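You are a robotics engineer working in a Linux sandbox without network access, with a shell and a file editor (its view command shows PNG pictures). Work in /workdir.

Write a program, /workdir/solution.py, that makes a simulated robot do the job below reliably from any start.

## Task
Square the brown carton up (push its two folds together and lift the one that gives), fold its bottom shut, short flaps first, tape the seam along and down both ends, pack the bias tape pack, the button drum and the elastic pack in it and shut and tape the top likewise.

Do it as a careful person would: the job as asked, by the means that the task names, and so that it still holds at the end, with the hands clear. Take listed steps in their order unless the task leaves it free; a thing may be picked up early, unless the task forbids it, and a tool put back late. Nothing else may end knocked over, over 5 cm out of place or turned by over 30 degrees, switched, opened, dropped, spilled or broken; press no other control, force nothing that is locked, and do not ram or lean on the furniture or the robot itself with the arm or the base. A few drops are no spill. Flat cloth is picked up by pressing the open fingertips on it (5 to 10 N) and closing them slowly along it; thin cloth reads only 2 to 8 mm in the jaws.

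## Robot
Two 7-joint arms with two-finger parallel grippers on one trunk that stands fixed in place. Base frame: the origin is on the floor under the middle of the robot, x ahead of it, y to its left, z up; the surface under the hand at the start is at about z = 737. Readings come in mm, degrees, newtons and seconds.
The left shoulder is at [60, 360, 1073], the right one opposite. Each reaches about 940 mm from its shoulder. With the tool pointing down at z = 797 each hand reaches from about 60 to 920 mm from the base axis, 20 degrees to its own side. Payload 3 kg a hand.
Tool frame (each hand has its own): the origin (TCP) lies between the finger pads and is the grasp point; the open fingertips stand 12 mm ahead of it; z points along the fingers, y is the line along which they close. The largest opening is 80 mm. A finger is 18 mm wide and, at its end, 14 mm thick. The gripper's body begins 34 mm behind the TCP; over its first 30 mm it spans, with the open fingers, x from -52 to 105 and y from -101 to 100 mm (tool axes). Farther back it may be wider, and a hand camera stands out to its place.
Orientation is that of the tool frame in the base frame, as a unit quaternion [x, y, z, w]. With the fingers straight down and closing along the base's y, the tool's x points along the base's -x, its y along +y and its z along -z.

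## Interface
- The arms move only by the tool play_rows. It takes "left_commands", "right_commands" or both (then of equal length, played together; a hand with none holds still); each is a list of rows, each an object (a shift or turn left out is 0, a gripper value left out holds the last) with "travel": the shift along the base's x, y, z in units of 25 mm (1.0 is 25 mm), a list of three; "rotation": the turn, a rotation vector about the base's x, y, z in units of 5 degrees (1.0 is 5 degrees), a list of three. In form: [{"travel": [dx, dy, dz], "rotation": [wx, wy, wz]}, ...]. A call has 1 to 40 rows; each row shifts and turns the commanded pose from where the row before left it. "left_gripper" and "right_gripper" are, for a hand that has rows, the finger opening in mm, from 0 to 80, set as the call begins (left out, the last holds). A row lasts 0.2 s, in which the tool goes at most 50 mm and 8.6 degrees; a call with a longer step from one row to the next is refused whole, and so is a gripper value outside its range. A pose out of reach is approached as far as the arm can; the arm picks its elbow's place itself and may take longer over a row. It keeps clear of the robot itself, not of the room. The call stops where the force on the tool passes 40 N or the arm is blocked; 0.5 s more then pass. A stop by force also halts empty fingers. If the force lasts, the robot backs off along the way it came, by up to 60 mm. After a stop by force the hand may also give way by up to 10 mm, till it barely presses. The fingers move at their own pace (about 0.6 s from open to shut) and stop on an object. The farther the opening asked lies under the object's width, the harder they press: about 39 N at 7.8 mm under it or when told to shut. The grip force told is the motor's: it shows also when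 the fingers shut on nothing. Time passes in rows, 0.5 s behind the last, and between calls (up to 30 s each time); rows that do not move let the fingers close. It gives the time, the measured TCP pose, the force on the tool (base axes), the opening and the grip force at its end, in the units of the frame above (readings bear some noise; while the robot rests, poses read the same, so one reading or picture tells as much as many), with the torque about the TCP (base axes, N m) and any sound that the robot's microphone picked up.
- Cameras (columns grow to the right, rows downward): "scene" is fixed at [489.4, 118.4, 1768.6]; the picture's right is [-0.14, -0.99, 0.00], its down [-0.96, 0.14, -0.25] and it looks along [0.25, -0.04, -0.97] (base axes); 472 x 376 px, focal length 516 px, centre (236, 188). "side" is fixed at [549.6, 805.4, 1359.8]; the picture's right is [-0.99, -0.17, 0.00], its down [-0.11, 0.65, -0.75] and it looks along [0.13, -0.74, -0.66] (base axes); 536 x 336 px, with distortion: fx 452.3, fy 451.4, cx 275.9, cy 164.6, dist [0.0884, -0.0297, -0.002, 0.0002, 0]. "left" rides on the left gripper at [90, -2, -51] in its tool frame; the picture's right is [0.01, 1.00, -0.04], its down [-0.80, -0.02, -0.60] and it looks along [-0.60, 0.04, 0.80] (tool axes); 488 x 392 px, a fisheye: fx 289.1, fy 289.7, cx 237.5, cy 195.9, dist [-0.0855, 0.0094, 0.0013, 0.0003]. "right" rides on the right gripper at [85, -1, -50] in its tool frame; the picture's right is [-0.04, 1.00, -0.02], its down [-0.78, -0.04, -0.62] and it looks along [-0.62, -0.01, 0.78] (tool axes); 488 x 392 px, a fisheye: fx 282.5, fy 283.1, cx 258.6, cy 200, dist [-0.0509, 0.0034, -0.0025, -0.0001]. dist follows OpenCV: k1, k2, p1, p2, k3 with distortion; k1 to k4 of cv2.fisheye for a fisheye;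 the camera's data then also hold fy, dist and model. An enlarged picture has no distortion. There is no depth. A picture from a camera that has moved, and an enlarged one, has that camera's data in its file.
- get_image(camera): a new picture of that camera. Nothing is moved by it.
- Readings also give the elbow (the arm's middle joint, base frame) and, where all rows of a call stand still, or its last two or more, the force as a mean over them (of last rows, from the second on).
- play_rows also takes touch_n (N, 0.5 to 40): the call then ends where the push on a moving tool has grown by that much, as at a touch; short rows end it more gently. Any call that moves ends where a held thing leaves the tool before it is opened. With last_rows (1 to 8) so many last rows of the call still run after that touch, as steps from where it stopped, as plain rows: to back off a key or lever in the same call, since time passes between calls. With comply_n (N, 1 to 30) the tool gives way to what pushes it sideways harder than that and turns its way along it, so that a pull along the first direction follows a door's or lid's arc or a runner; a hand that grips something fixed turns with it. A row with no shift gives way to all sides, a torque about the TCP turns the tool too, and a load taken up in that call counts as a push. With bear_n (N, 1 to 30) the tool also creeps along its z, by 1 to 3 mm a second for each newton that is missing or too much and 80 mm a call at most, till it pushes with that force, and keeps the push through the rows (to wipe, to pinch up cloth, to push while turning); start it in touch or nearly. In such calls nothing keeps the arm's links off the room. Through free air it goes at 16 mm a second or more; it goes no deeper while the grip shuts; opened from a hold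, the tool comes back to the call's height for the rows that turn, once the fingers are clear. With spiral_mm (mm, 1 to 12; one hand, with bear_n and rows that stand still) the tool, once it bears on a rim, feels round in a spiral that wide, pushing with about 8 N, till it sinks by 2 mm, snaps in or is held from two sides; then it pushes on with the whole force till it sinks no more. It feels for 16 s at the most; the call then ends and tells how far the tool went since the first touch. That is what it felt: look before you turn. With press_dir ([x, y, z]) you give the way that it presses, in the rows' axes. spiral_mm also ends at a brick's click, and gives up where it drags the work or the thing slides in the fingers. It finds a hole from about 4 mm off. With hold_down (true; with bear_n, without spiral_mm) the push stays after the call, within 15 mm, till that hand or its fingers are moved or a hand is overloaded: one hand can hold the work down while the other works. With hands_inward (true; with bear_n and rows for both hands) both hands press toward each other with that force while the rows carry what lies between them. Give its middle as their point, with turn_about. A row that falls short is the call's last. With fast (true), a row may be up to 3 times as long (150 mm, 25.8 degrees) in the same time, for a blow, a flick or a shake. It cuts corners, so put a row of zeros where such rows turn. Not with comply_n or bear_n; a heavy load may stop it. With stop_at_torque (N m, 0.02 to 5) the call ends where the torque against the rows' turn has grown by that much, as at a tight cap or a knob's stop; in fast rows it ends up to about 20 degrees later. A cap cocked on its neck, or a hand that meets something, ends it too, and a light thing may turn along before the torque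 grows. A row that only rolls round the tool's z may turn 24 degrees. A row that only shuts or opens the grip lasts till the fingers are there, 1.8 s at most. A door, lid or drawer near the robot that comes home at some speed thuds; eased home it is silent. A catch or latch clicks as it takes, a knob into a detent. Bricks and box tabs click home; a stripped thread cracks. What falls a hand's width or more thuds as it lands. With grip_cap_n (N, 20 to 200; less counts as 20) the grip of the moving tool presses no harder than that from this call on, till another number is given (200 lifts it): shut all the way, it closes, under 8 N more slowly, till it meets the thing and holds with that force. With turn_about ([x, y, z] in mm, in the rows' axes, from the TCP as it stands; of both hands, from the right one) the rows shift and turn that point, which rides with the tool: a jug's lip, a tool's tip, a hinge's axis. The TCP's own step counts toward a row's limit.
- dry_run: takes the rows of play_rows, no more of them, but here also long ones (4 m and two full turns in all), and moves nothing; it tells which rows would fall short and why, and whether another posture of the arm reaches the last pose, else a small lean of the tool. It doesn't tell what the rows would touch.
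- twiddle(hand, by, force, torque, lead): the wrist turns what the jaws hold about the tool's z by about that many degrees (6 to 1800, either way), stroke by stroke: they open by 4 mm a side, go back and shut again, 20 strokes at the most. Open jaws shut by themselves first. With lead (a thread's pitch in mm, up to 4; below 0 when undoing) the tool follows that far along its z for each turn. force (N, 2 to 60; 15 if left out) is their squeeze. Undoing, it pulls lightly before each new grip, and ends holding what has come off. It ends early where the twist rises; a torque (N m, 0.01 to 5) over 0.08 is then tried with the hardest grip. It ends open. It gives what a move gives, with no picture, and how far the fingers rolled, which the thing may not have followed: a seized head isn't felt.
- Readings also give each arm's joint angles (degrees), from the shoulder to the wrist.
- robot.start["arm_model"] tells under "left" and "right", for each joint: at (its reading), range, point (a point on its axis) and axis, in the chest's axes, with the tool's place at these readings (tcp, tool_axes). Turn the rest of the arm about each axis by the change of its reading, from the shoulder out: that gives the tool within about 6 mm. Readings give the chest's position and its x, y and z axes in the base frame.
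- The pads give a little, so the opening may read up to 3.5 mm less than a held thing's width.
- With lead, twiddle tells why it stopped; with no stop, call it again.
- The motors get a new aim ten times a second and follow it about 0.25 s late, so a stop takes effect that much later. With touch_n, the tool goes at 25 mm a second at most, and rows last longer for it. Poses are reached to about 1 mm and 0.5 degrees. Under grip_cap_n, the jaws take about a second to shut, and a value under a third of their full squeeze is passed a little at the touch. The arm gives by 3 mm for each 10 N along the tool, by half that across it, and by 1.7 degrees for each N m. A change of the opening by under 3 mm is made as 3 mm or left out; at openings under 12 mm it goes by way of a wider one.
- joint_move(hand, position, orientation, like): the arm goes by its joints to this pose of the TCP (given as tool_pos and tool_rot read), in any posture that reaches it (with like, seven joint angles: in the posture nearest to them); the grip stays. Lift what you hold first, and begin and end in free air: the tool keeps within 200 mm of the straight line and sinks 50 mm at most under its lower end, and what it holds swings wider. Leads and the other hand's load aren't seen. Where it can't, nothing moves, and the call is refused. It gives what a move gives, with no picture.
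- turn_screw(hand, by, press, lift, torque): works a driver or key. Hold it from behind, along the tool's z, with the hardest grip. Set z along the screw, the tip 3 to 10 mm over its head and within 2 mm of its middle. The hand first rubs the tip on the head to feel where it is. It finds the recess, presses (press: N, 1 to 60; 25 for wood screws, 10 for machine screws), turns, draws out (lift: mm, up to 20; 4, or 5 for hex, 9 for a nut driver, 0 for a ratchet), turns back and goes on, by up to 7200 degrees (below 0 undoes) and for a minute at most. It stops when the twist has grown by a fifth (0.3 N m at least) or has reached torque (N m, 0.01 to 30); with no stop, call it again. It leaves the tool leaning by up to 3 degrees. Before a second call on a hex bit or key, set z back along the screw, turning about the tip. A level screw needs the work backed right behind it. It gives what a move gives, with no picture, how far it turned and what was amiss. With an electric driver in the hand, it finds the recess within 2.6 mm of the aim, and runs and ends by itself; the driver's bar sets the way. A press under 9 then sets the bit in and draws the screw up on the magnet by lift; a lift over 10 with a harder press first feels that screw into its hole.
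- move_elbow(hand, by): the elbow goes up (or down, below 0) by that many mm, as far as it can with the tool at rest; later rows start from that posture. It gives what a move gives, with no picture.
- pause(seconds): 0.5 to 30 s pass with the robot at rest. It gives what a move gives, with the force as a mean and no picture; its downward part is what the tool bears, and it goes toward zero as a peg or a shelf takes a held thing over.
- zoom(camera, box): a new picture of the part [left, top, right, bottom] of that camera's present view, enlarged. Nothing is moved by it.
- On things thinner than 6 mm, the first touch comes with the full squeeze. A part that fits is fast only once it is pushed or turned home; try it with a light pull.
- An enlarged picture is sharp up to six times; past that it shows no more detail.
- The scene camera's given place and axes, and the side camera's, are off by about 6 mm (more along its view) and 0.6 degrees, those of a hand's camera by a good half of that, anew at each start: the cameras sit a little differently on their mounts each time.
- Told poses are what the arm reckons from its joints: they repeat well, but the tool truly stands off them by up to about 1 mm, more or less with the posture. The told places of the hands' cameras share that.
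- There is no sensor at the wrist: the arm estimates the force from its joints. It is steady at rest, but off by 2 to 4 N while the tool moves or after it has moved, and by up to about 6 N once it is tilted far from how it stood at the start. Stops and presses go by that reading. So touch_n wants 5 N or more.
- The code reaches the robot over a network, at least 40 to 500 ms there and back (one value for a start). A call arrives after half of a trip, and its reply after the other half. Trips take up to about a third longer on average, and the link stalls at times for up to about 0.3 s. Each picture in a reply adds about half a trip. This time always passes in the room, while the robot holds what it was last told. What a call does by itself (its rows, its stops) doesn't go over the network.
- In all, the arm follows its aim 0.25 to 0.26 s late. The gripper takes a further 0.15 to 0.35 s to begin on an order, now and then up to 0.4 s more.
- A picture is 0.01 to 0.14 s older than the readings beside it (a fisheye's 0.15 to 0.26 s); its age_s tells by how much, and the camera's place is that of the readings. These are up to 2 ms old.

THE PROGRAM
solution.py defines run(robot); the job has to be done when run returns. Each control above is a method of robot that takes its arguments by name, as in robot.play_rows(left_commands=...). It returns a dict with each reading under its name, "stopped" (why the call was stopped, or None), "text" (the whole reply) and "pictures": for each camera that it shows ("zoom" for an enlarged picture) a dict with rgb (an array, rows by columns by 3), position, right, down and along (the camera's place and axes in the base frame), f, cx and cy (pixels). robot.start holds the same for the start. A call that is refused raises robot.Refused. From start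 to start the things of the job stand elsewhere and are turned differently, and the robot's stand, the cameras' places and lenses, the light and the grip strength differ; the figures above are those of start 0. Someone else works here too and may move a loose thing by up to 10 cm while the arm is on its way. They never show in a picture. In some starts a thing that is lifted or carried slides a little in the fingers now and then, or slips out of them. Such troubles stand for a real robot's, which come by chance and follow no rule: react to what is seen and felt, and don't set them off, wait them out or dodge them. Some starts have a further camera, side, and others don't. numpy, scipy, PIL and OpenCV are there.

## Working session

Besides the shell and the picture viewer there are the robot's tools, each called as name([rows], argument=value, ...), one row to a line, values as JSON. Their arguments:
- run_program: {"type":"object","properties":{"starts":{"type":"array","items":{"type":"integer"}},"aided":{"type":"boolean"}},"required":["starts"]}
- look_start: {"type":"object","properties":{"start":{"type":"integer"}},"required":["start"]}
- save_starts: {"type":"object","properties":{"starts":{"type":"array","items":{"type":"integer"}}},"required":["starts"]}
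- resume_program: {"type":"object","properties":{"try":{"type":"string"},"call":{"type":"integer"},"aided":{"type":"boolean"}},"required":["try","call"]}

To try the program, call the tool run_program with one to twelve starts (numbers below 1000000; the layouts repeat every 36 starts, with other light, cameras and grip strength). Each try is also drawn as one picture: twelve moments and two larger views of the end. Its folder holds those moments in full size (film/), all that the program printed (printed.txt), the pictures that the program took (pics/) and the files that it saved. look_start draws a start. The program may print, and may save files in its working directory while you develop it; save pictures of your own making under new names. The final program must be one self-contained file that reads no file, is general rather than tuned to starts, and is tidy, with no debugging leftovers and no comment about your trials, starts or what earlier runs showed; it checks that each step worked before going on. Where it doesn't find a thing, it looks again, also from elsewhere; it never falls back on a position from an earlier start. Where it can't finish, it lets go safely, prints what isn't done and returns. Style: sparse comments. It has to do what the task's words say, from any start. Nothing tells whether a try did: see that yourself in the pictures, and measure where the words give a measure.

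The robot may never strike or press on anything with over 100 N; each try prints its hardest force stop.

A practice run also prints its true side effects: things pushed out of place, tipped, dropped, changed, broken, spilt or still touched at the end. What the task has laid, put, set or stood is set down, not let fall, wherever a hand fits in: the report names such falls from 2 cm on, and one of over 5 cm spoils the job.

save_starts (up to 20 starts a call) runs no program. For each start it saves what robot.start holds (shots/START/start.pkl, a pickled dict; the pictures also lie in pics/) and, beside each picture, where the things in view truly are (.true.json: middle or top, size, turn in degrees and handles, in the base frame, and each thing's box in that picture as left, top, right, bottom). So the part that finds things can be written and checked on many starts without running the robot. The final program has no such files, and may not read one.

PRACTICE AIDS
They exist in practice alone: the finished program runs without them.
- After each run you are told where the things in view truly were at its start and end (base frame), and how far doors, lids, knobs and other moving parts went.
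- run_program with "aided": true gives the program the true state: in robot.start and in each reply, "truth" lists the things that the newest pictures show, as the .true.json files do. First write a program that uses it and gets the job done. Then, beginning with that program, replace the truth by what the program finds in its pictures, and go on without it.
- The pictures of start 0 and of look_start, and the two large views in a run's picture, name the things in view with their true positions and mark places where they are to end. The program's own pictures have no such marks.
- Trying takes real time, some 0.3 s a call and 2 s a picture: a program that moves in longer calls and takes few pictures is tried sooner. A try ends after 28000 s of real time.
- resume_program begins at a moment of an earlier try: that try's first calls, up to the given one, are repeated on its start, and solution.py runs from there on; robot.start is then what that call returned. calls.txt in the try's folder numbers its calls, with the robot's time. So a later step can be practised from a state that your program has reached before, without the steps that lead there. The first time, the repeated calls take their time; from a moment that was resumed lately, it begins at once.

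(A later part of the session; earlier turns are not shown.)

View /workdir/m.png

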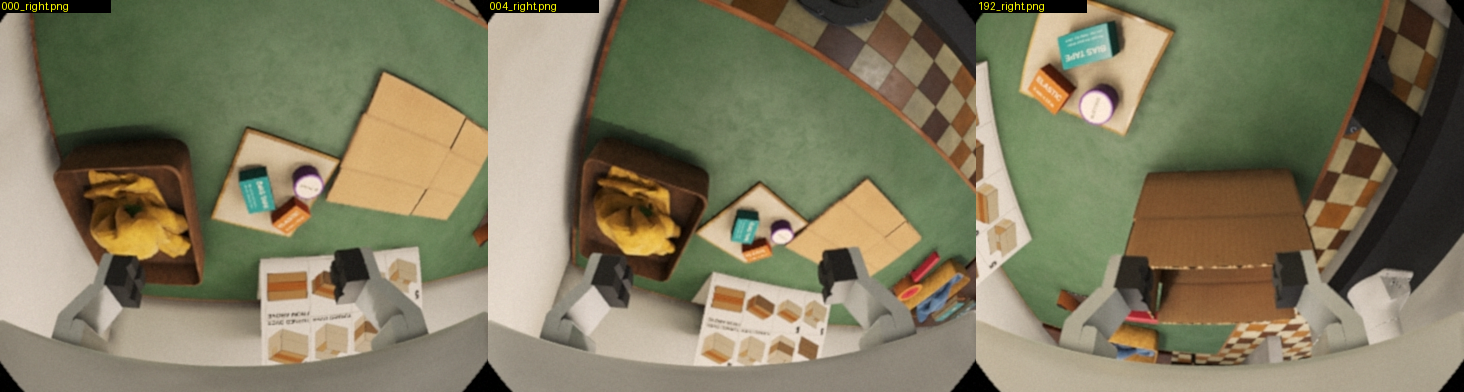

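```bash
cd /workdir && wc -l src/* && cat src/10_math.py src/20_view.py src/30_find.py
```

```text
   99 src/10_math.py
   89 src/20_view.py
  121 src/30_find.py
   93 src/35_carton.py
  130 src/40_rig.py
  246 src/50_job.py
  151 src/55_fold.py
  126 src/60_tape.py
   86 src/65_pack.py
   11 src/90_run.py
 1152 total
"""Erect a flat carton, tape its bottom, pack three things in it and tape its top."""
import itertools

import cv2
import numpy as np
from scipy import ndimage, optimize
from scipy.spatial.transform import Rotation

HANDS = ('left', 'right')
X, Y, Z = np.eye(3)


class Failed(Exception):
    """A step did not work."""


class Slipped(Failed):
    """What a hand held has left it."""


def vec(*a):
    return np.array(a, float)


def norm(v):
    return float(np.linalg.norm(v))


def unit(v):
    v = np.asarray(v, float)
    return v / (np.linalg.norm(v, axis=-1, keepdims=True) + 1e-12)


def cos(deg):
    return np.cos(np.radians(deg))


def sin(deg):
    return np.sin(np.radians(deg))


def wrap(deg, period=360):
    return (deg + period / 2) % period - period / 2


def rot(axis, deg):
    x, y, z = unit(axis)
    k = np.array([[0, -z, y], [z, 0, -x], [-y, x, 0]])
    return np.eye(3) + sin(deg) * k + (1 - cos(deg)) * k @ k


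def rotvec(m):
    return np.degrees(Rotation.from_matrix(m).as_rotvec())


def aim(z, x):
    """Tool orientation with the fingers along z and the camera's side toward x."""
    z = unit(z)
    x = unit(x - z * (x @ z))
    return np.column_stack([x, np.cross(z, x), z])


def down(yaw):
    return rot(Z, yaw) @ aim(-Z, -X)


def ramp(a, lo, hi):
    return np.clip((a - lo) / (hi - lo), 0, 1)


def block(xs, ys, zs):
    return np.array(list(itertools.product(xs, ys, zs)), float)


def disc(x, y, radius, zs, n=20):
    return np.array([(x + radius * cos(a), y + radius * sin(a), z) for a in np.arange(n) * 360 / n for z in zs])


class Frame:
    """A place and a turn about the vertical; u and v are its level axes."""

    def __init__(self, x, y, yaw, z):
        self.origin, self.yaw, self.axes = vec(x, y, z), float(yaw), rot(Z, yaw)
        self.u, self.v = self.axes[:, 0], self.axes[:, 1]
        self.state = vec(x, y, yaw, z)

    def __call__(self, u, v, w):
        return self.place(vec(u, v, w))

    def at(self, z):
        return Frame(*self.state[:3], z)

    def place(self, points):
        return points @ self.axes.T + self.origin

    def local(self, points):
        return (points - self.origin) @ self.axes


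class View:
    """One picture with its camera's geometry and its colours freed of the camera's cast."""

    def __init__(self, pic, tone=None):
        self.pic = pic
        self.eye = vec(*pic['position'])
        self.axes = np.array([pic[k] for k in ('right', 'down', 'along')], float)
        rgb = cv2.GaussianBlur(np.asarray(pic['rgb'], np.float32), (0, 0), 0.7) + 8
        hue = np.log(rgb[..., :2] / rgb[..., 1:])
        self.tone = tone or self.find_tone(rgb, hue)
        white, gain = self.tone
        a, b = np.moveaxis((hue - white) * gain, -1, 0)
        light = rgb.mean(2)
        self.maps = {
            'light': np.minimum(light / light.mean(), 1.2),
            'dark': ramp(light / light.mean(), 0.75, 0.3),
            'table': ramp(-a, 0.04, 0.12) * ramp(b, 0.0, 0.06),
            'card': ramp(a, -0.16, 0.06) * ramp(b, 0.12, 0.24) * ramp(a, 0.5, 0.35),
            'red': ramp(a - 0.6 * np.abs(b - 0.1), 0.1, 0.4),
            'teal': ramp(-a - 1.5 * np.abs(b + 0.03), -0.02, 0.2),
            'purple': ramp(a - 1.5 * b, 0.05, 0.35) * ramp(-b, -0.03, 0.06) * ramp(a, -0.05, 0.03),
            'orange': ramp(a, 0.11, 0.3) * ramp(b, 0.15, 0.35),
        }
        for kind in ('teal', 'purple', 'orange'):
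            self.maps[kind] = cv2.morphologyEx(self.maps[kind], cv2.MORPH_CLOSE, np.ones((7, 7)))

    @staticmethod
    def find_tone(rgb, hue):
        def mode(values, guess, radius):
            for k in (2.5, 1.5, 1, 1):
                near = values[np.linalg.norm(values - guess, axis=1) < radius * k]
                guess = np.median(near, 0) if len(near) > 50 else guess
            return guess

        low = rgb.min(2)
        white = mode(hue[(low > np.percentile(low, 90)) & (rgb.max(2) < 258)], vec(0, 0.03), 0.07)
        green = mode(hue.reshape(-1, 2) - white, vec(-0.24, 0.2), 0.09)
        return white, np.clip(0.27 / norm(green), 0.75, 1.3)

    def pixels(self, points):
        c = self.pic
        x, y, z = np.moveaxis((points - self.eye) @ self.axes.T, -1, 0)
        r = np.hypot(x, y) + 1e-9
        k = list(c.get('dist', ())) + [0] * 5
        if c.get('model') == 'fisheye':
            t = np.minimum(np.arctan2(r, z), 1.6)
            bent = t * (1 + k[0] * t**2 + k[1] * t**4 + k[2] * t**6 + k[3] * t**8)
        else:
            t = np.minimum(r / np.maximum(z, 1e-6), 1.2)
            bent = t * (1 + k[0] * t**2 + k[1] * t**4)
        return c['cx'] + c['f'] * bent * x / r, c['cy'] + c.get('fy', c['f']) * bent * y / r

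    def read(self, kind, points):
        """A colour map's values where these points show; nan outside the picture."""
        col, row = self.pixels(points)
        return ndimage.map_coordinates(self.maps[kind], [row - 0.5, col - 0.5], order=1, cval=np.nan)

    def outline(self, corners):
        """The ends of the edges that bound a convex solid in this picture."""
        rays = corners - self.eye
        basis = aim(rays.mean(0), self.axes[0])
        seen = rays @ basis
        hull = cv2.convexHull((1000 * seen[:, :2] / np.maximum(seen[:, 2:], 1)).astype(np.float32), returnPoints=False)
        return corners[hull[:, 0]], corners[np.roll(hull[:, 0], -1)]

    def contrast(self, kind, a, b, width):
        """How much more of a colour lies just inside these edges than just outside."""
        if not len(a):
            return 0.0
        n = max(2, 72 // len(a))
        on = a[:, None] + (b - a)[:, None] * ((np.arange(n) + 0.5) / n)[:, None]
        span = np.cross(unit(b - self.eye), unit(a - self.eye))
        out = unit(span)[:, None, None] * (width * vec(0.2, 0.5, 1))[:, None]
        inner, outer = self.read(kind, np.array([on[:, :, None] - out, on[:, :, None] + out]))
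        return float(np.average(np.nan_to_num(inner - outer).mean((1, 2)), weights=np.linalg.norm(span, axis=1) + 1e-9))


def climb(score, start, scales, widths):
    """Maximise score(state, width), coarse to fine; entries with a scale of zero stay."""
    state = vec(*start)
    moves = np.array([m for m in np.diag(vec(*scales)) if m.any()])
    simplex = np.vstack([np.zeros(len(moves)), 0.5 * np.eye(len(moves))])
    for width in widths:
        best = optimize.minimize(lambda x: -score(state + width * x @ moves, width), simplex[0], method='Nelder-Mead',
                                 options={'initial_simplex': simplex, 'xatol': 0.04, 'fatol': 1, 'maxfev': 300})
        state = state + width * best.x @ moves
    return state, -best.fun


def camera_shift(shots):
    """How far a hand's camera sits from its told place (tool axes), judged by its dark finger pads."""
    def score(shift, width):
        total = 0
        for view, pos, turn, opening in shots:
            lines = [vec((8.3, 1.5, 11), (8.3, 9.3, 11), (8.3, 9.3, -4.1), (-5, 9.3, -4.1)) + Y * opening / 2]
            lines.append(lines[0][::-1] * vec(1, -1, 1))
            lines = (np.array(lines) - shift) @ turn.T + pos
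            total += view.contrast('dark', lines[:, :-1].reshape(-1, 3), lines[:, 1:].reshape(-1, 3), width)
        return total

    steps = range(-9, 10, 3)
    return climb(score, max(block([0], steps, steps), key=lambda s: score(s, 3)), (2, 1, 1), (3, 1.5))[0]


def fit_solids(views, kind, solids, start, scales, widths):
    """Fit the outlines of solids(state) to a colour; gives the state and the mean contrast."""
    def score(state, width):
        return np.mean([v.contrast(kind, *v.outline(s), width) for s in solids(state) for v in views])

    return climb(score, start, scales, widths)


CELL = 4
PLAN = np.stack(np.meshgrid(np.arange(160, 1060, CELL), np.arange(-640, 860, CELL), [0.0], indexing='ij'), -1)[:, :, 0]


def from_above(views, kind, z):
    """A colour as each view shows it on the level z; nan where the view has nothing."""
    return np.array([v.read(kind, PLAN + Z * z) for v in views], np.float32)


def blend(maps):
    return np.nansum(maps, 0) / np.maximum(np.isfinite(maps).sum(0), 1).astype(np.float32)


def search(inside, outside, distance, reach, rim, yaws):
    """The place and turn at which a shape, given by its signed distance, best fits two plan maps."""
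    steps = np.arange(-reach // CELL, reach // CELL + 1) * CELL
    found = []
    for yaw in yaws:
        d = distance(*(block(steps, steps, [0]) @ rot(Z, yaw)).T[:2]).reshape(len(steps), -1)
        core, ring = np.float32(d < 0), np.float32((d > CELL) & (d < rim))
        fit = cv2.filter2D(inside, -1, core / core.sum(), borderType=cv2.BORDER_CONSTANT)
        fit *= cv2.filter2D(outside, -1, ring / ring.sum(), borderType=cv2.BORDER_CONSTANT)
        at = np.unravel_index(fit.argmax(), fit.shape)
        found.append((fit[at], *PLAN[at][:2], yaw))
    return max(found)


FLAT = block((-183.5, 183.5), (-126.5, 126.5), (0, 11))


def fit_flat(views, guess, rough=False):
    state, quality = fit_solids(views, 'card', lambda s: [Frame(*s).place(FLAT)], guess.state,
                                (1, 1, 0.3, rough), (24, 12) if rough else (24, 10, 5))
    return Frame(*state) if quality > 0.25 else None


def find_flat(views, z):
    """The flat carton, with u toward the fold that gives."""
    card, table = (blend(from_above(views, kind, z + 8)) for kind in ('card', 'table'))
    quality, *state = search(card, table, lambda u, v: np.maximum(abs(u) - 187, abs(v) - 127), 260, 30, range(0, 180, 6))
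    flat = fit_flat(views, Frame(*state, z), True) if quality > 0.3 else None
    if flat is None:
        return None

    def slots(side):
        across = block(side * np.arange(22, 53), [-115, -100, -85, -70, 70, 85, 100, 115], [9]).reshape(31, 8, 3)
        light = np.array([v.read('light', flat.place(across)) for v in views])
        return np.nansum(np.median(light, 1) - light.min(1))

    return flat if slots(-1) > slots(1) else Frame(*(flat.state + vec(0, 0, 180, 0)))


GUN_HANDLE = block((-111, 18), (-10.5, 10.5), (14, 44))
GUN_HUB = disc(76, 26, 37, [57])
GUN_ROLLER = vec(183, -32.5, 29)


def find_gun(views, z):
    """The tape gun: the origin lies under the grip on its handle, u points to its head."""
    red = blend(from_above(views, 'red', z + 44))
    quality, *state = search(red, 1 - red, lambda u, v: np.minimum(np.maximum(abs(u + 49) - 63, abs(v) - 12),
                                                                  np.hypot(u - 76, v - 26) - 37), 160, 30, range(-180, 180, 6))
    state, contrast = fit_solids(views, 'red', lambda s: [Frame(*s).place(GUN_HANDLE), Frame(*s).place(GUN_HUB)],
                                 (*state, z), (1, 1, 0.5, 0), (12, 6, 3))
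    return Frame(*state) if quality > 0.35 and contrast > 0.3 else None


GOODS = {
    'bias tape pack': ('teal', block((-35, 35), (-22.5, 22.5), (0, 30))),
    'button drum': ('purple', disc(0, 0, 24.5, (0, 32))),
    'elastic pack': ('orange', block((-30, 30), (-20, 20), (0, 28))),
}


def spot_goods(views, name, z, near=None, within=200):
    """The rough place of one of the goods, by its colour."""
    colour = blend(from_above(views, GOODS[name][0], z + 30))
    region = 1 if near is None else np.float32(np.linalg.norm((PLAN - near)[..., :2], axis=2) < within)
    quality, x, y, _ = search(colour * region, (1 - colour)**2, lambda u, v: np.interp(np.hypot(u, v), (0, 26, 55, 99), (-9, 0, CELL, 48)),
                              84, 30, [0])
    return vec(x, y, z) if quality > 0.12 else None


def fit_goods(views, name, spot):
    """The foot and the turn of one of the goods, and its size against the usual one."""
    kind, shape = GOODS[name]
    around = np.nanmean(views[-1].read('table', spot + disc(0, 0, 55, [0], 36)))
    foot = spot[2] + (0 if around > 0.75 else 11)

    def fit(state, free_size, widths):
        return fit_solids(views, kind, lambda s: [Frame(*s[:3], foot).place(shape * (1 + 0.08 * np.tanh(s[3])))],
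                          state, (1, 1, 3 * (len(shape) == 8), 0.3 * free_size), widths)

    state, _ = max((fit((*spot[:2], yaw, 0), False, (12, 6)) for yaw in range(0, 180, 45)), key=lambda f: f[1])
    state, quality = fit(state, True, (5, 3))
    return (Frame(*state[:3], foot), 1 + 0.08 * np.tanh(state[3])) if quality > 0.25 else None
```

```bash
cd /workdir && cat src/35_carton.py src/40_rig.py
```

```text
def tube(angle):
    """The corners of the carton lying on a long wall, opened by this angle, in the flat carton's frame."""
    low = block((-183.5 - 5 * sin(angle), 33.5 + 5 * sin(angle)), (-126.5, 126.5), (0, 7))
    return np.vstack([low, low + 150 * vec(cos(angle), 0, sin(angle))])


def fit_tube(views, guess):
    """The frame of the lying carton and how far it is open."""
    state, quality = max((fit_solids(views, 'card', lambda s: [Frame(*s[:4]).place(tube(np.clip(s[4], 0, 130)))],
                                     (*guess.state, angle), (1, 1, 0.3, 0, 0.6), (30, 14, 6, 4))
                          for angle in (10, 75)), key=lambda f: f[1])
    return (Frame(*state[:4]), state[4]) if quality > 0.25 else (None, 0)


def fit_box(views, guess, table, spread=24):
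    """The frame of the standing carton, from its foot and its upright edges, and how far it is out of square."""
    height = guess.origin[2] - table
    shape = block((-113.5, 113.5), (-78.5, 78.5), (-height, 0))

    def score(state, width):
        corners = Frame(*state[:4]).place(shape + np.outer(shape[:, 1], (sin(state[4]), cos(state[4]) - 1, 0)))
        total = 0
        for view in views:
            a, b = view.outline(corners)
            low = np.minimum(a[:, 2], b[:, 2]) < table + 1
            total += view.contrast('card', a[low], b[low], width)
        return total / len(views)

    steps, turns = np.arange(-spread, spread + 1, 24), np.arange(-spread // 3, spread // 3 + 1, 8)
    starts = [vec(*guess.state, 0) + vec(*shift, 0, 0) for shift in block(steps, steps, turns)]
    state, _ = climb(score, max(starts, key=lambda s: score(s, 26)), (1, 1, 0.4, 0, 0), (20,))
    state, quality = climb(score, state, (1, 1, 0.4, 0, 0.6), (10, 5, 3))
    return (Frame(*state[:4]), state[4]) if quality > 0.3 else (None, 0)


def patch(u0, u1, v0, v1):
    return block(np.linspace(u0, u1, int((u1 - u0) / 25) + 2), np.linspace(v0, v1, int((v1 - v0) / 25) + 2), [0])


class Bench:
    """The table's near edge and the room between the things on it; the carton counts as room."""

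    def __init__(self, views, flat, gun):
        free = np.nan_to_num(from_above(views, 'table', flat.origin[2])).max(0) > 0.5
        free |= (abs(flat.local(PLAN))[..., :2] < (194, 136)).all(-1)
        free = ndimage.median_filter(free, 9)
        ys = np.flatnonzero(abs(PLAN[0, :, 1] - 100) < 340)[::6]
        x, y = PLAN[free[:, ys].argmax(0), ys, :2].T
        self.slope = np.median((x[10:] - x[:-10]) / (y[10:] - y[:-10]))
        self.edge = np.median(x - self.slope * y)
        free |= self.inset(PLAN) < 30
        free &= ~(abs(gun.local(PLAN) - X * 40)[..., :2] < (158, 22)).all(-1)
        self.gaps = CELL * (ndimage.distance_transform_edt(free) - ndimage.distance_transform_edt(~free))

    def inset(self, points):
        return points[..., 0] - self.edge - self.slope * points[..., 1]

    def room(self, points):
        cells = np.moveaxis((points - PLAN[0, 0])[..., :2] / CELL, -1, 0)
        return ndimage.map_coordinates(self.gaps, cells, order=1, mode='nearest')

    def crowding(self, points, margin):
        return (np.maximum(margin - self.room(points), 0)**2).sum(-1)

    def spot(self, footprint, wish, xs, ys, yaws, inset):
        """The place nearest to the wish at which a footprint has room."""
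        def cost(frame):
            off = (frame.state - wish.state) * vec(1, 1, 4, 0)
            return self.crowding(frame.place(footprint), 20) + off @ off / 30 + 50 * max(inset - self.inset(frame.origin), 0)**2

        return min((Frame(*s, wish.origin[2]) for s in block(xs, ys, yaws)), key=cost)

    def route(self, flat, goal):
        """Frames through which the flat carton can slide to the goal."""
        a, b = flat.state, goal.state.copy()
        b[2] = a[2] + wrap(b[2] - a[2])
        rim = patch(-187, 187, -127, 127)
        rim = rim[(abs(rim[:, :2]) > (186, 126)).any(1)]

        def path(x, y, early, late):
            vias = [vec(x, y, a[2] + (b[2] - a[2]) * k, a[3]) for k in (early, late)]
            return [Frame(*s) for p, q in zip([a, *vias], [*vias, b]) for s in np.linspace(p, q, 7)[1:]]

        def cost(frames):
            places = np.array([f.place(rim) for f in [flat, *frames]])
            overhang = np.maximum(85 - self.inset(np.array([f.origin for f in frames])), 0)
            return self.crowding(places, 20).sum() / 5 + 5 * overhang @ overhang + np.linalg.norm(np.diff(places, axis=0), axis=2).mean(1).sum()

        vias = block(np.arange(-45, 140, 30) + b[0], np.arange(-90, 91, 30) + (a[1] + b[1]) / 2, [0])[:, :2]
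        direct = path(*(a + b)[:2] / 2, 0.5, 0.5)
        return min([direct] + [path(*via, *turns) for via in vias for turns in ((0, 1), (0.5, 0.5), (0, 0.5))], key=cost)


class Arm:
    """The kinematics of one arm."""

    def __init__(self, model, chest):
        self.at, self.axes, self.points = vec(*model['at']), unit(model['axis']), np.array(model['point']) + chest
        self.tcp, self.turn = vec(*model['tcp']) + chest, np.array(model['tool_axes']).T
        self.low, self.high = np.array(model['range']).T
        self.shoulder = self.points[0]

    def forward(self, joints):
        turn, shift, axes, points = np.eye(3), np.zeros(3), [], []
        for axis, point, angle in zip(self.axes, self.points, joints - self.at):
            axes.append(turn @ axis)
            points.append(turn @ point + shift)
            turn = turn @ rot(axis, angle)
            shift = points[-1] - turn @ point
        return turn @ self.tcp + shift, turn @ self.turn, np.array(axes), np.array(points)

    def posture(self, pose, roll=-45):
        """Joint angles with the elbow up that give a pose, and their least distance from the joints' ends."""
        joints = vec(10, 20, 0, 110, 0, 60, roll)
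        for _ in range(60):
            pos, turn, axes, points = self.forward(joints)
            error = np.r_[(pose[0] - pos) / 300, np.radians(rotvec(pose[1] @ turn.T))]
            jacobian = np.vstack([np.cross(axes, pos - points).T / 300, axes.T])
            inverse = jacobian.T @ np.linalg.inv(jacobian @ jacobian.T + 1e-4 * np.eye(6))
            upright = -0.5 * np.radians(joints[2]) * np.eye(7)[2]
            step = np.degrees(inverse @ (error - jacobian @ upright) + upright)
            joints = joints + step * min(1, 15 / (abs(step).max() + 1e-9))
            joints[:6] = np.clip(joints, self.low, self.high)[:6]
            if abs(step).max() < 0.1:
                break
        middle = (self.low[6] + self.high[6]) / 2
        joints[6] = middle + wrap(joints[6] - middle)
        margin = min(*(joints - self.low), *(self.high - joints), joints[3] - 30)
        return joints, margin if norm(error) < 0.01 else -300 * norm(error)


class Rig:
    """Both arms and the cameras. A pose is a pair of a position and an orientation matrix."""

    def __init__(self, robot):
        self.robot, self.now, self.heard, self.settled = robot, robot.start, '', True
        self.arms = {h: Arm(robot.start['arm_model'][h], vec(*robot.start['chest position'])) for h in HANDS}
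        self.aims = {h: self.pose(h) for h in HANDS}
        self.tones, self.shifts = {}, {}

    def pose(self, hand):
        return vec(*self.now[hand + '_tool_pos']), Rotation.from_quat(self.now[hand + '_tool_rot']).as_matrix()

    def force(self, hand):
        return vec(*self.now[hand + '_wrist_force'])

    def width(self, hand):
        return self.now[hand + '_grip_width']

    def go(self, left=(), right=(), step=45, turn=8, still=0, opening=None, **options):
        """Lead the hands through their poses in step; tells whether a touch that was asked for ended it."""
        paths = {h: path for h, path in zip(HANDS, (left, right)) if path}
        rows = {h: [] for h in paths}
        for i in range(max(map(len, paths.values()))):
            goals = {h: path[min(i, len(path) - 1)] for h, path in paths.items()}
            moves = {h: (p - self.aims[h][0], rotvec(r @ self.aims[h][1].T)) for h, (p, r) in goals.items()}
            n = int(max(max(norm(a) / step, norm(b) / turn) for a, b in moves.values())) + 1
            for h, (a, b) in moves.items():
                rows[h] += [{'travel': (a / n / 25).tolist(), 'rotation': (b / n / 5).tolist()}] * n
            self.aims.update(goals)
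        rows = {h: r + [{'travel': [0, 0, 0]}] * still for h, r in rows.items()}
        grips = {} if opening is None else {h + '_gripper': float(w) for h, w in zip(paths, np.clip(opening, (0, 0), 80))}
        for i in range(0, max(map(len, rows.values())), 40):
            self.now = self.robot.play_rows(**{h + '_commands': r[i:i + 40] for h, r in rows.items()}, **grips, **options)
            self.heard += ' '.join(line for line in self.now['text'].split('\n') if 'heard' in line)
            self.settled, grips = still > 1, {}
            if self.now['stopped']:
                self.aims = {h: self.pose(h) for h in HANDS}
                if 'left the tool' in self.now['text']:
                    raise Slipped(self.now['stopped'])
                if 'touch_n' in options:
                    return True
                raise Failed(self.now['stopped'])
        if 'out of reach' in self.now['text'] and any(norm(self.pose(h)[0] - self.aims[h][0]) > 6 for h in paths):
            self.aims.update({h: self.pose(h) for h in paths})
            raise Failed('a pose is out of reach')
        return False

    def move(self, hand, *poses, **options):
        return self.go(**{hand: poses}, **options)

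    def both(self, *pairs, **options):
        return self.go(*zip(*pairs), **options)

    def nudge(self, hand, shift, **options):
        return self.move(hand, shifted(self.aims[hand], shift), **options)

    def grip(self, hand, opening, **options):
        self.move(hand, self.aims[hand], opening=opening, still=5, **options)
        return self.width(hand)

    def swing(self, hand, pose):
        """Go through free air by the joints, which also unwinds the wrist and raises the elbow."""
        joints, _ = self.arms[hand].posture(pose)
        self.now = self.robot.joint_move(hand=hand, position=pose[0].tolist(), like=joints.tolist(),
                                         orientation=Rotation.from_matrix(pose[1]).as_quat().tolist())
        self.aims[hand], self.settled = self.pose(hand), False
        if self.now['stopped']:
            raise Failed(self.now['stopped'])

    def look(self, camera):
        if not self.settled:
            self.now, self.settled = self.robot.pause(seconds=0.5), True
        view = View(self.robot.get_image(camera=camera)['pictures'][camera], self.tones.get(camera))
        self.tones[camera] = view.tone
        if camera in self.shifts:
            view.eye += self.pose(camera)[1] @ self.shifts[camera]
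        return view


def shifted(pose, shift):
    return pose[0] + shift, pose[1]


def touching(point, normal, turn, opening=0, side=None):
    """The pose in which the fingertips, or only the one toward side, meet a plane at this point."""
    spans = (-opening / 2 - 13.5, opening / 2 + 13.5) if side is None else np.sign(turn[:, 1] @ side) * (opening / 2 + vec(0, 13.5))
    tips = block((-9, 9), spans, [12]) @ turn.T
    gaps = tips @ normal - (tips @ normal).min()
    lead = np.average(tips - np.outer(gaps, normal), 0, np.exp(-gaps))
    return point - lead, turn
```

```bash
cd /workdir && cat src/50_job.py src/55_fold.py
```

```text
TIP = 12.4
RIM_UPSIDE_DOWN, RIM_UPRIGHT = 173, 99.5
PACK_LEAN = 8
PLACES = {'bias tape pack': (-27, 8), 'button drum': (39, 8), 'elastic pack': (-24, 38)}


class Job:
    """The carton's frame has u along its seam, to the right or away, and its origin level with the upper flaps' creases."""

    def __init__(self, robot):
        self.rig = Rig(robot)
        self.table, self.flat, self.opened, self.box, self.gun = 740.0, None, 0, None, None
        self.hold, self.goods = None, {}
        self.bench, self.lay_at, self.fold_at, self.tape_at, self.turn_at = None, None, None, None, None

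    def steps(self):
        return [
            ('find the carton and the tape gun', self.survey),
            ('slide the carton into reach', self.slide),
            ('square the carton up', self.square),
            ('stand it upside down', self.stand_up),
            ('fold the short bottom flaps', lambda: self.fold_short_flaps(0)),
            ('fold the long bottom flaps', self.fold_long_flaps),
            ('tape the bottom', self.tape),
            ('turn the carton over', self.turn_over),
            ('open it wide', self.open_wide),
            *((f'pack the {name}', lambda name=name: self.pack(name)) for name in GOODS),
            ('fold the short top flaps', lambda: self.fold_short_flaps(-66)),
            ('fold the long top flaps', self.fold_long_flaps),
            ('tape the top', self.tape),
        ]

    def retry(self, action, times=3):
        for _ in range(times - 1):
            try:
                return action()
            except Failed as trouble:
                print('Trying again:', trouble)
                self.lift_hands()
        return action()

    def lift_hands(self, height=300, hands=HANDS):
        rig = self.rig
        rig.go(**{h: [shifted(rig.aims[h], Z * max(self.table + height - rig.aims[h][0][2], 0))] for h in hands}, step=25)

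    def within_reach(self, hand, point, reach=750):
        out = (point - self.rig.arms[hand].shoulder) * (1, 1, 0)
        return point - unit(out) * max(norm(out) - reach, 0)

    def travel(self, pair):
        """Bring both hands to these poses, by the joints where they have far to turn."""
        rig = self.rig
        if all(norm(rotvec(pose[1] @ rig.aims[h][1].T)) < 95 and abs(rig.now[h + '_joint angles'][2]) < 35 for h, pose in zip(HANDS, pair)):
            rig.both(pair)
        else:
            for hand, pose in zip(HANDS, pair):
                rig.swing(hand, pose)

    def watch(self, middle, half, height, yaw=0):
        """Look at a place from its left and from its right."""
        at = Frame(*middle[:2], yaw, self.table)
        self.travel([(self.within_reach(h, at(0, s * half, height)), down(yaw - s * 90)) for h, s in zip(HANDS, (1, -1))])
        return [self.rig.look(h) for h in HANDS]

    def overview(self, n=0):
        x, y, yaw = ((430, 0, 25), (480, 110, 40), (480, -110, 10))[n % 3]
        self.travel([(vec(x, y + 520, 1120), down(-yaw)), (vec(x, y - 330, 1120), down(yaw))])
        return [self.rig.look(camera) for camera in ('left', 'right', 'scene')]

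    def survey(self):
        rig = self.rig
        shots = {h: [(View(rig.now['pictures'][h]), *rig.pose(h), rig.width(h))] for h in HANDS}
        for hand, view in zip(HANDS, self.overview()):
            rig.shifts[hand] = camera_shift(shots[hand] + [(view, *rig.pose(hand), rig.width(hand))])
        self.map_bench()

    def map_bench(self):
        for n in range(3):
            views = self.overview(n)
            self.flat = find_flat(views, self.table)
            self.table = self.flat.origin[2] if self.flat and not self.bench else self.table
            self.gun = find_gun(views[:1], self.table) or find_gun(views[2:], self.table)
            if self.flat and self.gun:
                break
        else:
            raise Failed('the tape gun is not in sight' if self.flat else 'the carton is not in sight')
        by_hands, by_scene = fit_flat(views[:2], self.flat), fit_flat(views[2:], self.flat)
        if by_hands and by_scene:
            self.flat = by_hands
            views[2].eye += by_hands.origin - by_scene.origin
        self.bench = bench = Bench(views, self.flat, self.gun)
        self.tape_at = bench.spot(np.vstack([patch(-260, 130, -100, 100), patch(130, 225, 20, 120), patch(-20, 60, 100, 220)]),
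                                  Frame(550, 100, 14, self.table), range(540, 561, 10), range(20, 161, 10), [14], 130)
        lane = self.tape_at.origin[1]
        self.turn_at = bench.spot(np.vstack([patch(-130, 130, -100, 160), patch(-70, 70, -200, 200)]), Frame(530, lane, 10, self.table),
                                  range(500, 561, 10), np.arange(-60, 41, 10) + lane, [10], 130)
        self.fold_at = bench.spot(np.vstack([patch(-135, 135, -90, 135), patch(-235, 235, 20, 70)]), Frame(470, lane, -90, self.table),
                                  range(400, 521, 10), np.arange(-40, 41, 10) + lane, [-90], 100)
        self.lay_at = bench.spot(np.vstack([patch(-215, 215, -130, 130), patch(-345, 345, -30, 30), patch(-280, -215, -105, 105)]),
                                 Frame(490, 60, -90, self.table), range(380, 541, 15), range(-60, 181, 15), (-96, -90, -84), 100)

    def see_flat(self):
        for _ in range(4):
            if self.opened < 10:
                found = fit_flat(self.watch(self.flat.origin, 170, 170), self.flat)
            else:
                found, self.opened = fit_tube(self.watch(self.flat(-60, 0, 0), 230, 280), self.flat)
            if found is None:
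                self.map_bench()
                continue
            moved, self.flat = norm(found.origin - self.flat.origin), found
            if moved < 30:
                return
        raise Failed('the flat carton is not in sight')

    def feel(self, hand, depth):
        """Lower a hand until its fingertips touch; gives the height of what they touch."""
        if not self.rig.nudge(hand, -depth * Z, step=2, touch_n=7):
            raise Failed('the fingers met nothing')
        return self.rig.pose(hand)[0][2] - TIP

    def slide(self, within=20):
        for _ in range(7):
            self.see_flat()
            if self.opened > 40 or norm((self.flat.origin - self.lay_at.origin)[:2]) + abs(wrap(self.flat.yaw - self.lay_at.yaw)) * 2 < within:
                return
            route = self.bench.route(self.flat, self.lay_at)
            whole = abs(route[-1].yaw - self.flat.yaw)
            share = whole / np.ceil(whole / 62 + 1e-6)
            self.drag([self.flat] + [f for f in route if abs(f.yaw - self.flat.yaw) < share + 1])
        raise Failed('the carton does not slide')

    def drag(self, frames):
        """Slide the flat carton through these frames under a fingertip of each hand."""
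        rig = self.rig
        spots = block(range(-160, 161, 20), range(-105, 106, 35), [0])
        tracks = np.array([f.place(spots) for f in frames])
        strain = [np.maximum(np.linalg.norm((tracks - rig.arms[h].shoulder)[..., :2], axis=2).max(0) - 755, 0)
                  + np.maximum(25 - self.bench.inset(tracks).min(0), 0) for h in HANDS]
        apart = (tracks[:, :, None, 1] - tracks[:, None, :, 1]).min(0)
        cost = (20 * (strain[0][:, None] + strain[1] + np.maximum(225 - apart, 0))
                + np.linalg.norm(spots[:, None] + spots, axis=2) + np.linalg.norm(spots[:, None] - spots, axis=2) / 2)
        pair = spots[list(np.unravel_index(cost.argmin(), cost.shape))]
        middle = (frames[0].yaw + frames[-1].yaw) / 2

        def poses(frame, heights):
            return [(vec(*frame.place(p)[:2], z), down(frame.yaw - middle - s * 90)) for p, z, s in zip(pair, heights, (1, -1))]

        rig.both(poses(frames[0], [self.table + 110] * 2), poses(frames[0], [self.table + 38] * 2), opening=0, step=25, still=1)
        tops = vec(*(self.feel(h, 36) for h in HANDS))
        self.table = tops.mean() - 10.5
        rig.both(poses(frames[0], tops + TIP - 3.5), step=2)
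        self.flat = frames[-1].at(self.table)
        try:
            rig.both(*(poses(f, tops + TIP - 3.5) for f in frames[1:]), step=18, turn=5)
        except Failed as trouble:
            print('Sliding stopped:', trouble)
        self.lift_hands(110)

    def square(self):
        for _ in range(4):
            try:
                self.open_tube()
            except Failed as trouble:
                print('Squaring stopped:', trouble)
                self.rig.nudge('right', self.flat.u * 70 + Z * 10, step=10)
            self.lift_hands(260)
            self.opened = 75
            self.slide(within=35)
            if self.opened > 60:
                return
        raise Failed('the carton does not stay open')

    def open_tube(self):
        """Push the folds together, lift the one that gives, then bend the creases past square so that they stay."""
        rig, flat = self.rig, self.flat

        def stop(u, w, lean=0):
            return self.flat(-u, 0, w), rot(flat.v, -lean) @ down(flat.yaw)

        def lever(u, w):
            return self.flat(u, 0, w), down(flat.yaw + 180)

        def arc(angle, out=0):
            return lever(44 + 150 * cos(angle) + out, 10 + 150 * sin(angle))

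        def hook(angle, press=-1, out=0):
            lean = np.interp(angle, (84, 104), (12, 2))
            tip = self.flat(150 * cos(angle) - 49 + out, 0, 8 + 150 * sin(angle) - press)
            return touching(tip, Z, aim(-flat.u * sin(lean) - Z * cos(lean), -flat.v), 80, -flat.u)

        shut = self.opened < 12
        rig.both(*((stop(207, w), lever(207, w if shut else 170)) for w in (170, 30)), opening=40, step=25, still=1)
        level = self.feel('left', 28)
        if abs(level - self.table) > 5.5:
            raise Failed('a finger came down on the carton')
        self.table, self.flat = level, flat.at(level)
        if shut:
            rig.both((stop(207, 13.5), lever(207, 14)), step=5)
            rig.both((stop(197, 13.5), lever(197, 14)), (stop(186, 13.5), lever(186, 17.5)), step=3)
            if (rig.force('right') - rig.force('left')) @ flat.u < 18:
                raise Failed('the folds are not between the fingers')
            rig.move('right', *(lever(184 - w * w / 300, 17.5 + w) for w in (4, 12, 20, 30, 40)), step=3)
            rig.move('left', stop(193, 13.5))
            rig.move('right', *map(arc, (20, 30, 45)), step=8)
            rig.move('left', stop(194, 15.5, 3), stop(200, 17, 25), turn=2.5)
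            rig.move('right', *map(arc, (60, 75, 60, 45, 35, 25)), arc(25, 30), lever(215, 125), step=10)
        else:
            rig.move('left', stop(215, 30, 25), stop(215, 17, 25), stop(200, 17, 25), step=8)
        low = 19 if shut else self.opened - 5
        rig.move('right', hook(low, -50, 16), opening=80)
        rig.move('right', hook(low, 0, 16), *map(hook, np.linspace(low, 55, 4)), step=8)
        rig.move('left', stop(199, 21, 30))
        rig.move('right', hook(70, 1), hook(84, 10), step=8)
        rig.move('left', stop(214, 31, 30), stop(219, 90, 30), stop(310, 230, 30), step=25)
        rig.move('right', hook(94, 10), *(hook(angle, 8) for angle in (104, 118, 133, 118, 104, 86)), hook(74, -8), hook(68, -50), step=9)

    def see_box(self, guess, lane):
        """Find the standing carton near a guess; gives how far it is out of square."""
        for half, height, spread in ((235, 300, 24), (300, 380, 120)):
            found, skew = fit_box(self.watch(guess.origin, half, height, lane), guess, self.table, spread)
            if found:
                self.box = found
                return skew
        raise Failed('the carton is not where it was set')

    def stand_up(self):
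        rig, flat = self.rig, self.flat
        middle, goal = flat(-75 + 116 * cos(self.opened) / sin(self.opened), 0, 120), self.fold_at.at(self.table)

        def clamp(point, gap, roll, u):
            return [(point + s * u * (124 + gap), aim(-s * u, rot(-u, roll - 12) @ Z)) for s in (-1, 1)]

        self.travel(clamp(middle + Z * 160, 70, 0, flat.u))
        rig.both(clamp(middle + Z * 70, 30, 0, flat.u), clamp(middle, 20, 0, flat.u), opening=40, step=25)
        self.squeeze(clamp(middle, -3, 0, flat.u))
        rig.both(clamp(middle + Z * 90, -3, 0, flat.u), *(clamp(goal(0, 44, w), -3, 90, goal.u) for w in (210, 140)), step=15)
        rig.both(clamp(goal(0, 44, 126), -3, 90, goal.u), step=3)
        rig.both(clamp(goal(0, 44, 127), 25, 90, goal.u), step=8)
        rig.both(clamp(goal(0, 44, 200), 30, 70, goal.u), clamp(goal(0, 44, 320), 100, 0, goal.u))
        self.see_box(goal.at(self.table + RIM_UPSIDE_DOWN), 0)

    def squeeze(self, pair):
        self.rig.both(pair, step=4)
        if (self.rig.force('left') - self.rig.force('right')) @ unit(pair[0][0] - pair[1][0]) < 10:
            raise Failed('the carton is not between the hands')
    def flap(self, side, along, angle, radius, off=0):
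        """A point off the outer face of a flap that is turned inward by this angle, and that face's normal."""
        box = self.box
        out = {'left': -box.u, 'right': box.u, 'near': -box.v, 'far': box.v}[side]
        crease = box(0, along, 0) + 112 * out if side in HANDS else box(along, 0, 4) + 77 * out
        normal = out * cos(angle) + Z * sin(angle)
        return crease + (Z * cos(angle) - out * sin(angle)) * radius + normal * (2 + off), normal

    def raised(self, pose, height=300):
        return vec(*pose[0][:2], max(pose[0][2], self.table + height)), pose[1]

    def pinch(self, hand):
        if not 1.5 < self.rig.grip(hand, 0, grip_cap_n=200) < 7:
            self.rig.grip(hand, 40)
            raise Failed('the fingers missed the flap')

    def fold_short_flaps(self, far_angle):
        """Fold each short flap against the other hand, and tip the far long flap over them so that they stay down."""
        rig, box = self.rig, self.box
        level, steep = aim(box.u * cos(12) - Z * sin(12), Z), aim(-Z, -box.v)

        def left(angle, radius, off=0):
            return self.flap('left', -38, angle, radius, off)[0] - level @ vec(-9, 0, 12), level

        def right(angle, radius, off=0):
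            return self.flap('right', -38, angle, radius, off)[0] + box.u * 33.5 + Z * TIP, steep

        def end(angle, along=-93, off=0):
            point, normal = self.flap('far', along, angle, 58, off - 2)
            return point, rot(normal, 10) @ aim(box.u, np.cross(box.u, normal))

        def far(angle, off=0):
            return touching(*self.flap('far', 20, angle, 44 / sin(angle), off), steep, 80)

        self.travel([self.raised(left(0, 0, 90), 320), self.raised(right(0, 0, 90), 320)])
        rig.both((left(0, 0, 40), right(0, 62, 40)), (left(0, 0, 10), right(0, 62, 12)), opening=(0, 40), step=25)
        rig.both(*((left(0, 0, 3), right(*p)) for p in ((0, 62), (15, 60), (30, 58), (45, 58), (60, 60), (75, 62), (90, 62, -5))), step=8)
        rig.move('left', left(0, 10, 14), left(0, 62, 14), step=20)
        rig.move('left', *(left(*p) for p in ((0, 62), (15, 59), (30, 56), (45, 50), (60, 42), (75, 36), (90, 33, -10))), step=8)
        rig.move('right', (box(80, -38, 19), steep), (box(35, -38, 20), steep), step=8)
        rig.grip('right', 80)
        rig.move('right', (box(0, -38, 22), steep), (box(0, -38, 12.5), steep), step=8)
        if rig.force('right')[2] > 20:
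            raise Failed('the short flaps do not go down')
        rig.move('left', (box(-100, -38, 30), level), (box(-170, -38, 45), level), step=15)
        rig.move('left', end(far_angle, -160), opening=64)
        rig.move('left', end(far_angle), step=12)
        self.pinch('left')
        rig.move('left', *map(end, np.linspace(far_angle, 60, 10)[1:]), turn=6)
        rig.move('right', (box(0, -38, 72), steep), (box(20, 42, 72), steep), far(60, 2), step=18)
        rig.move('left', end(60, off=7), opening=22, still=3)
        rig.move('left', end(60, -160, 7), step=15)
        rig.move('right', far(75), far(90), far(90, -7), step=6, still=2)
        rig.go([self.raised(end(0, -260))], [far(60), (box(20, 42, 125), steep)])
        self.take_near_flap()

    def take_near_flap(self):
        turn = aim(-Z, self.box.u)
        self.rig.move('right', (self.box(78, -77, 120), turn), opening=44)
        self.rig.move('right', (self.box(78, -77, 66), turn), step=10)
        self.pinch('right')

    def tow(self, goal):
        """Slide the carton to another place by the flap that the right hand holds."""
        start, end = self.box.state, goal.at(self.box.origin[2]).state
        end[2] = start[2] + wrap(end[2] - start[2])
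        frames = [Frame(*s) for s in np.linspace(start, end, 9)[1:]]
        self.rig.move('right', *((f(78, -77, 66), aim(-Z, f.u)) for f in frames), turn=6.5)
        if self.rig.width('right') < 1.5:
            raise Slipped('the flap slipped from the fingers')
        self.box = frames[-1]

    def fold_long_flaps(self):
        """Turn the carton lengthwise and shut it; the right hand stays on the seam."""
        self.tow(self.tape_at)
        rig, box = self.rig, self.box
        aslant = unit(box.u - box.v)

        def far(radius, off):
            return touching(*self.flap('far', -42, 90, radius, off), aim(-box.v * sin(35) - Z * cos(35), -box.u))

        def near(angle, off=0):
            turn = aim(-aslant * sin(30) - Z * cos(30), aslant)
            return touching(*self.flap('near', 17, angle, 58 - angle / 9, off), turn, 80, -box.v)

        rig.swing('left', self.raised(far(-130, 0)))
        rig.move('left', far(10, 100), far(28, 78), opening=0)
        rig.move('left', far(45, -7), step=4)
        rig.grip('right', 80)
        rig.move('right', near(0, 15))
        rig.move('right', *map(near, range(0, 81, 20)), near(90, -9), step=8)
        if rig.pose('right')[0][2] > near(90, 6)[0][2]:
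            raise Failed('the long flaps do not lie flat')
        rig.nudge('left', 40 * (box.v + Z), step=15)

    def shove(self, goal):
        """Push the shut carton away along its seam, as far as a goal."""
        rig, box = self.rig, self.box
        way = box.local(goal.origin)[0]
        if way < 20:
            return

        def behind(u, w):
            return box(u - 123, 0, w), down(box.yaw)

        rig.go([(self.within_reach('left', box(way, 300, 130)), rig.aims['left'][1])], [behind(-22, 110), behind(-22, 45)], opening=80)
        rig.move('right', behind(-22, -14), behind(way, -14), behind(way - 12, -14), step=9)
        rig.move('right', behind(way - 12, 110))
        self.box = Frame(*box(way, 0, 0)[:2], *box.state[2:])

    def turn_over(self):
        """Tip the carton over twice between both hands, end over end."""
        self.shove(self.turn_at)
        self.see_box(self.box, self.box.yaw)
        rig, start, foot = self.rig, self.box.at(self.table), self.turn_at.at(self.table)

        def clamp(u, w, roll, gap=-6, pitch=0, at=foot):
            turns = [rot(at.u, s * pitch) @ aim(-s * at.v, rot(at.v, roll) @ Z) for s in (1, -1)]
            return [touching(at(u, s * (79 + gap), w), s * at.v, turn, 50) for s, turn in zip((1, -1), turns)]

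        self.travel(clamp(0, 300, -35, 90, at=start))
        rig.both(clamp(-45, 210, -35, 25, at=start), clamp(-45, 135, -35, 18, at=start), opening=50, step=30)
        self.squeeze(clamp(-45, 135, -35, at=start))
        rig.both(clamp(-45, 222, -35, at=start), clamp(25, 222, 55), clamp(25, 172, 55), step=18)
        rig.both(clamp(25, 158, 55), step=3)
        rig.both(clamp(25, 159, 55, 20), step=8)
        rig.both(clamp(-20, 159, -17, 20), clamp(-20, 159, -90, 20))
        self.squeeze(clamp(-20, 159, -90))
        rig.both(clamp(-20, 198, -90), clamp(45, 198, 0), clamp(45, 150, 0), clamp(45, 104, 0, pitch=6), step=18)
        rig.both(clamp(45, 87, 0, pitch=6), step=3)
        rig.both(clamp(45, 89, 0, 15, 6), step=8)
        rig.both(clamp(45, 200, 0, 30, 6), clamp(0, 300, 0, 90, 6))
        self.see_box(foot.at(self.table + RIM_UPRIGHT), foot.yaw)

    def open_wide(self):
        """Bend the far flap outward to let the hand's camera by, and turn the carton crosswise for packing."""
        rig, box = self.rig, self.box

        def inside(angle, off=0, radius=58):
            point, normal = self.flap('far', -25, -angle, radius, -4 - off)
            return touching(point, -normal, aim(-box.v * sin(10) - Z * cos(10), box.v))

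        rig.move('right', self.raised((box(78, -77, 0), aim(-Z, box.u)), 260))
        self.take_near_flap()
        rig.move('left', inside(0, 10, 150), inside(0, 10, 95), opening=60)
        rig.move('left', inside(0, 10), *map(inside, (20, 45, 70, 90, 110, 130, 110, 90, 70)), inside(60, 10, 100), step=9)
        rig.move('left', self.raised((self.fold_at(-235, 0, 0), down(-90))))
        self.tow(self.fold_at)
        rig.grip('right', 40)
        self.lift_hands()
        self.see_box(self.box, 0)
```

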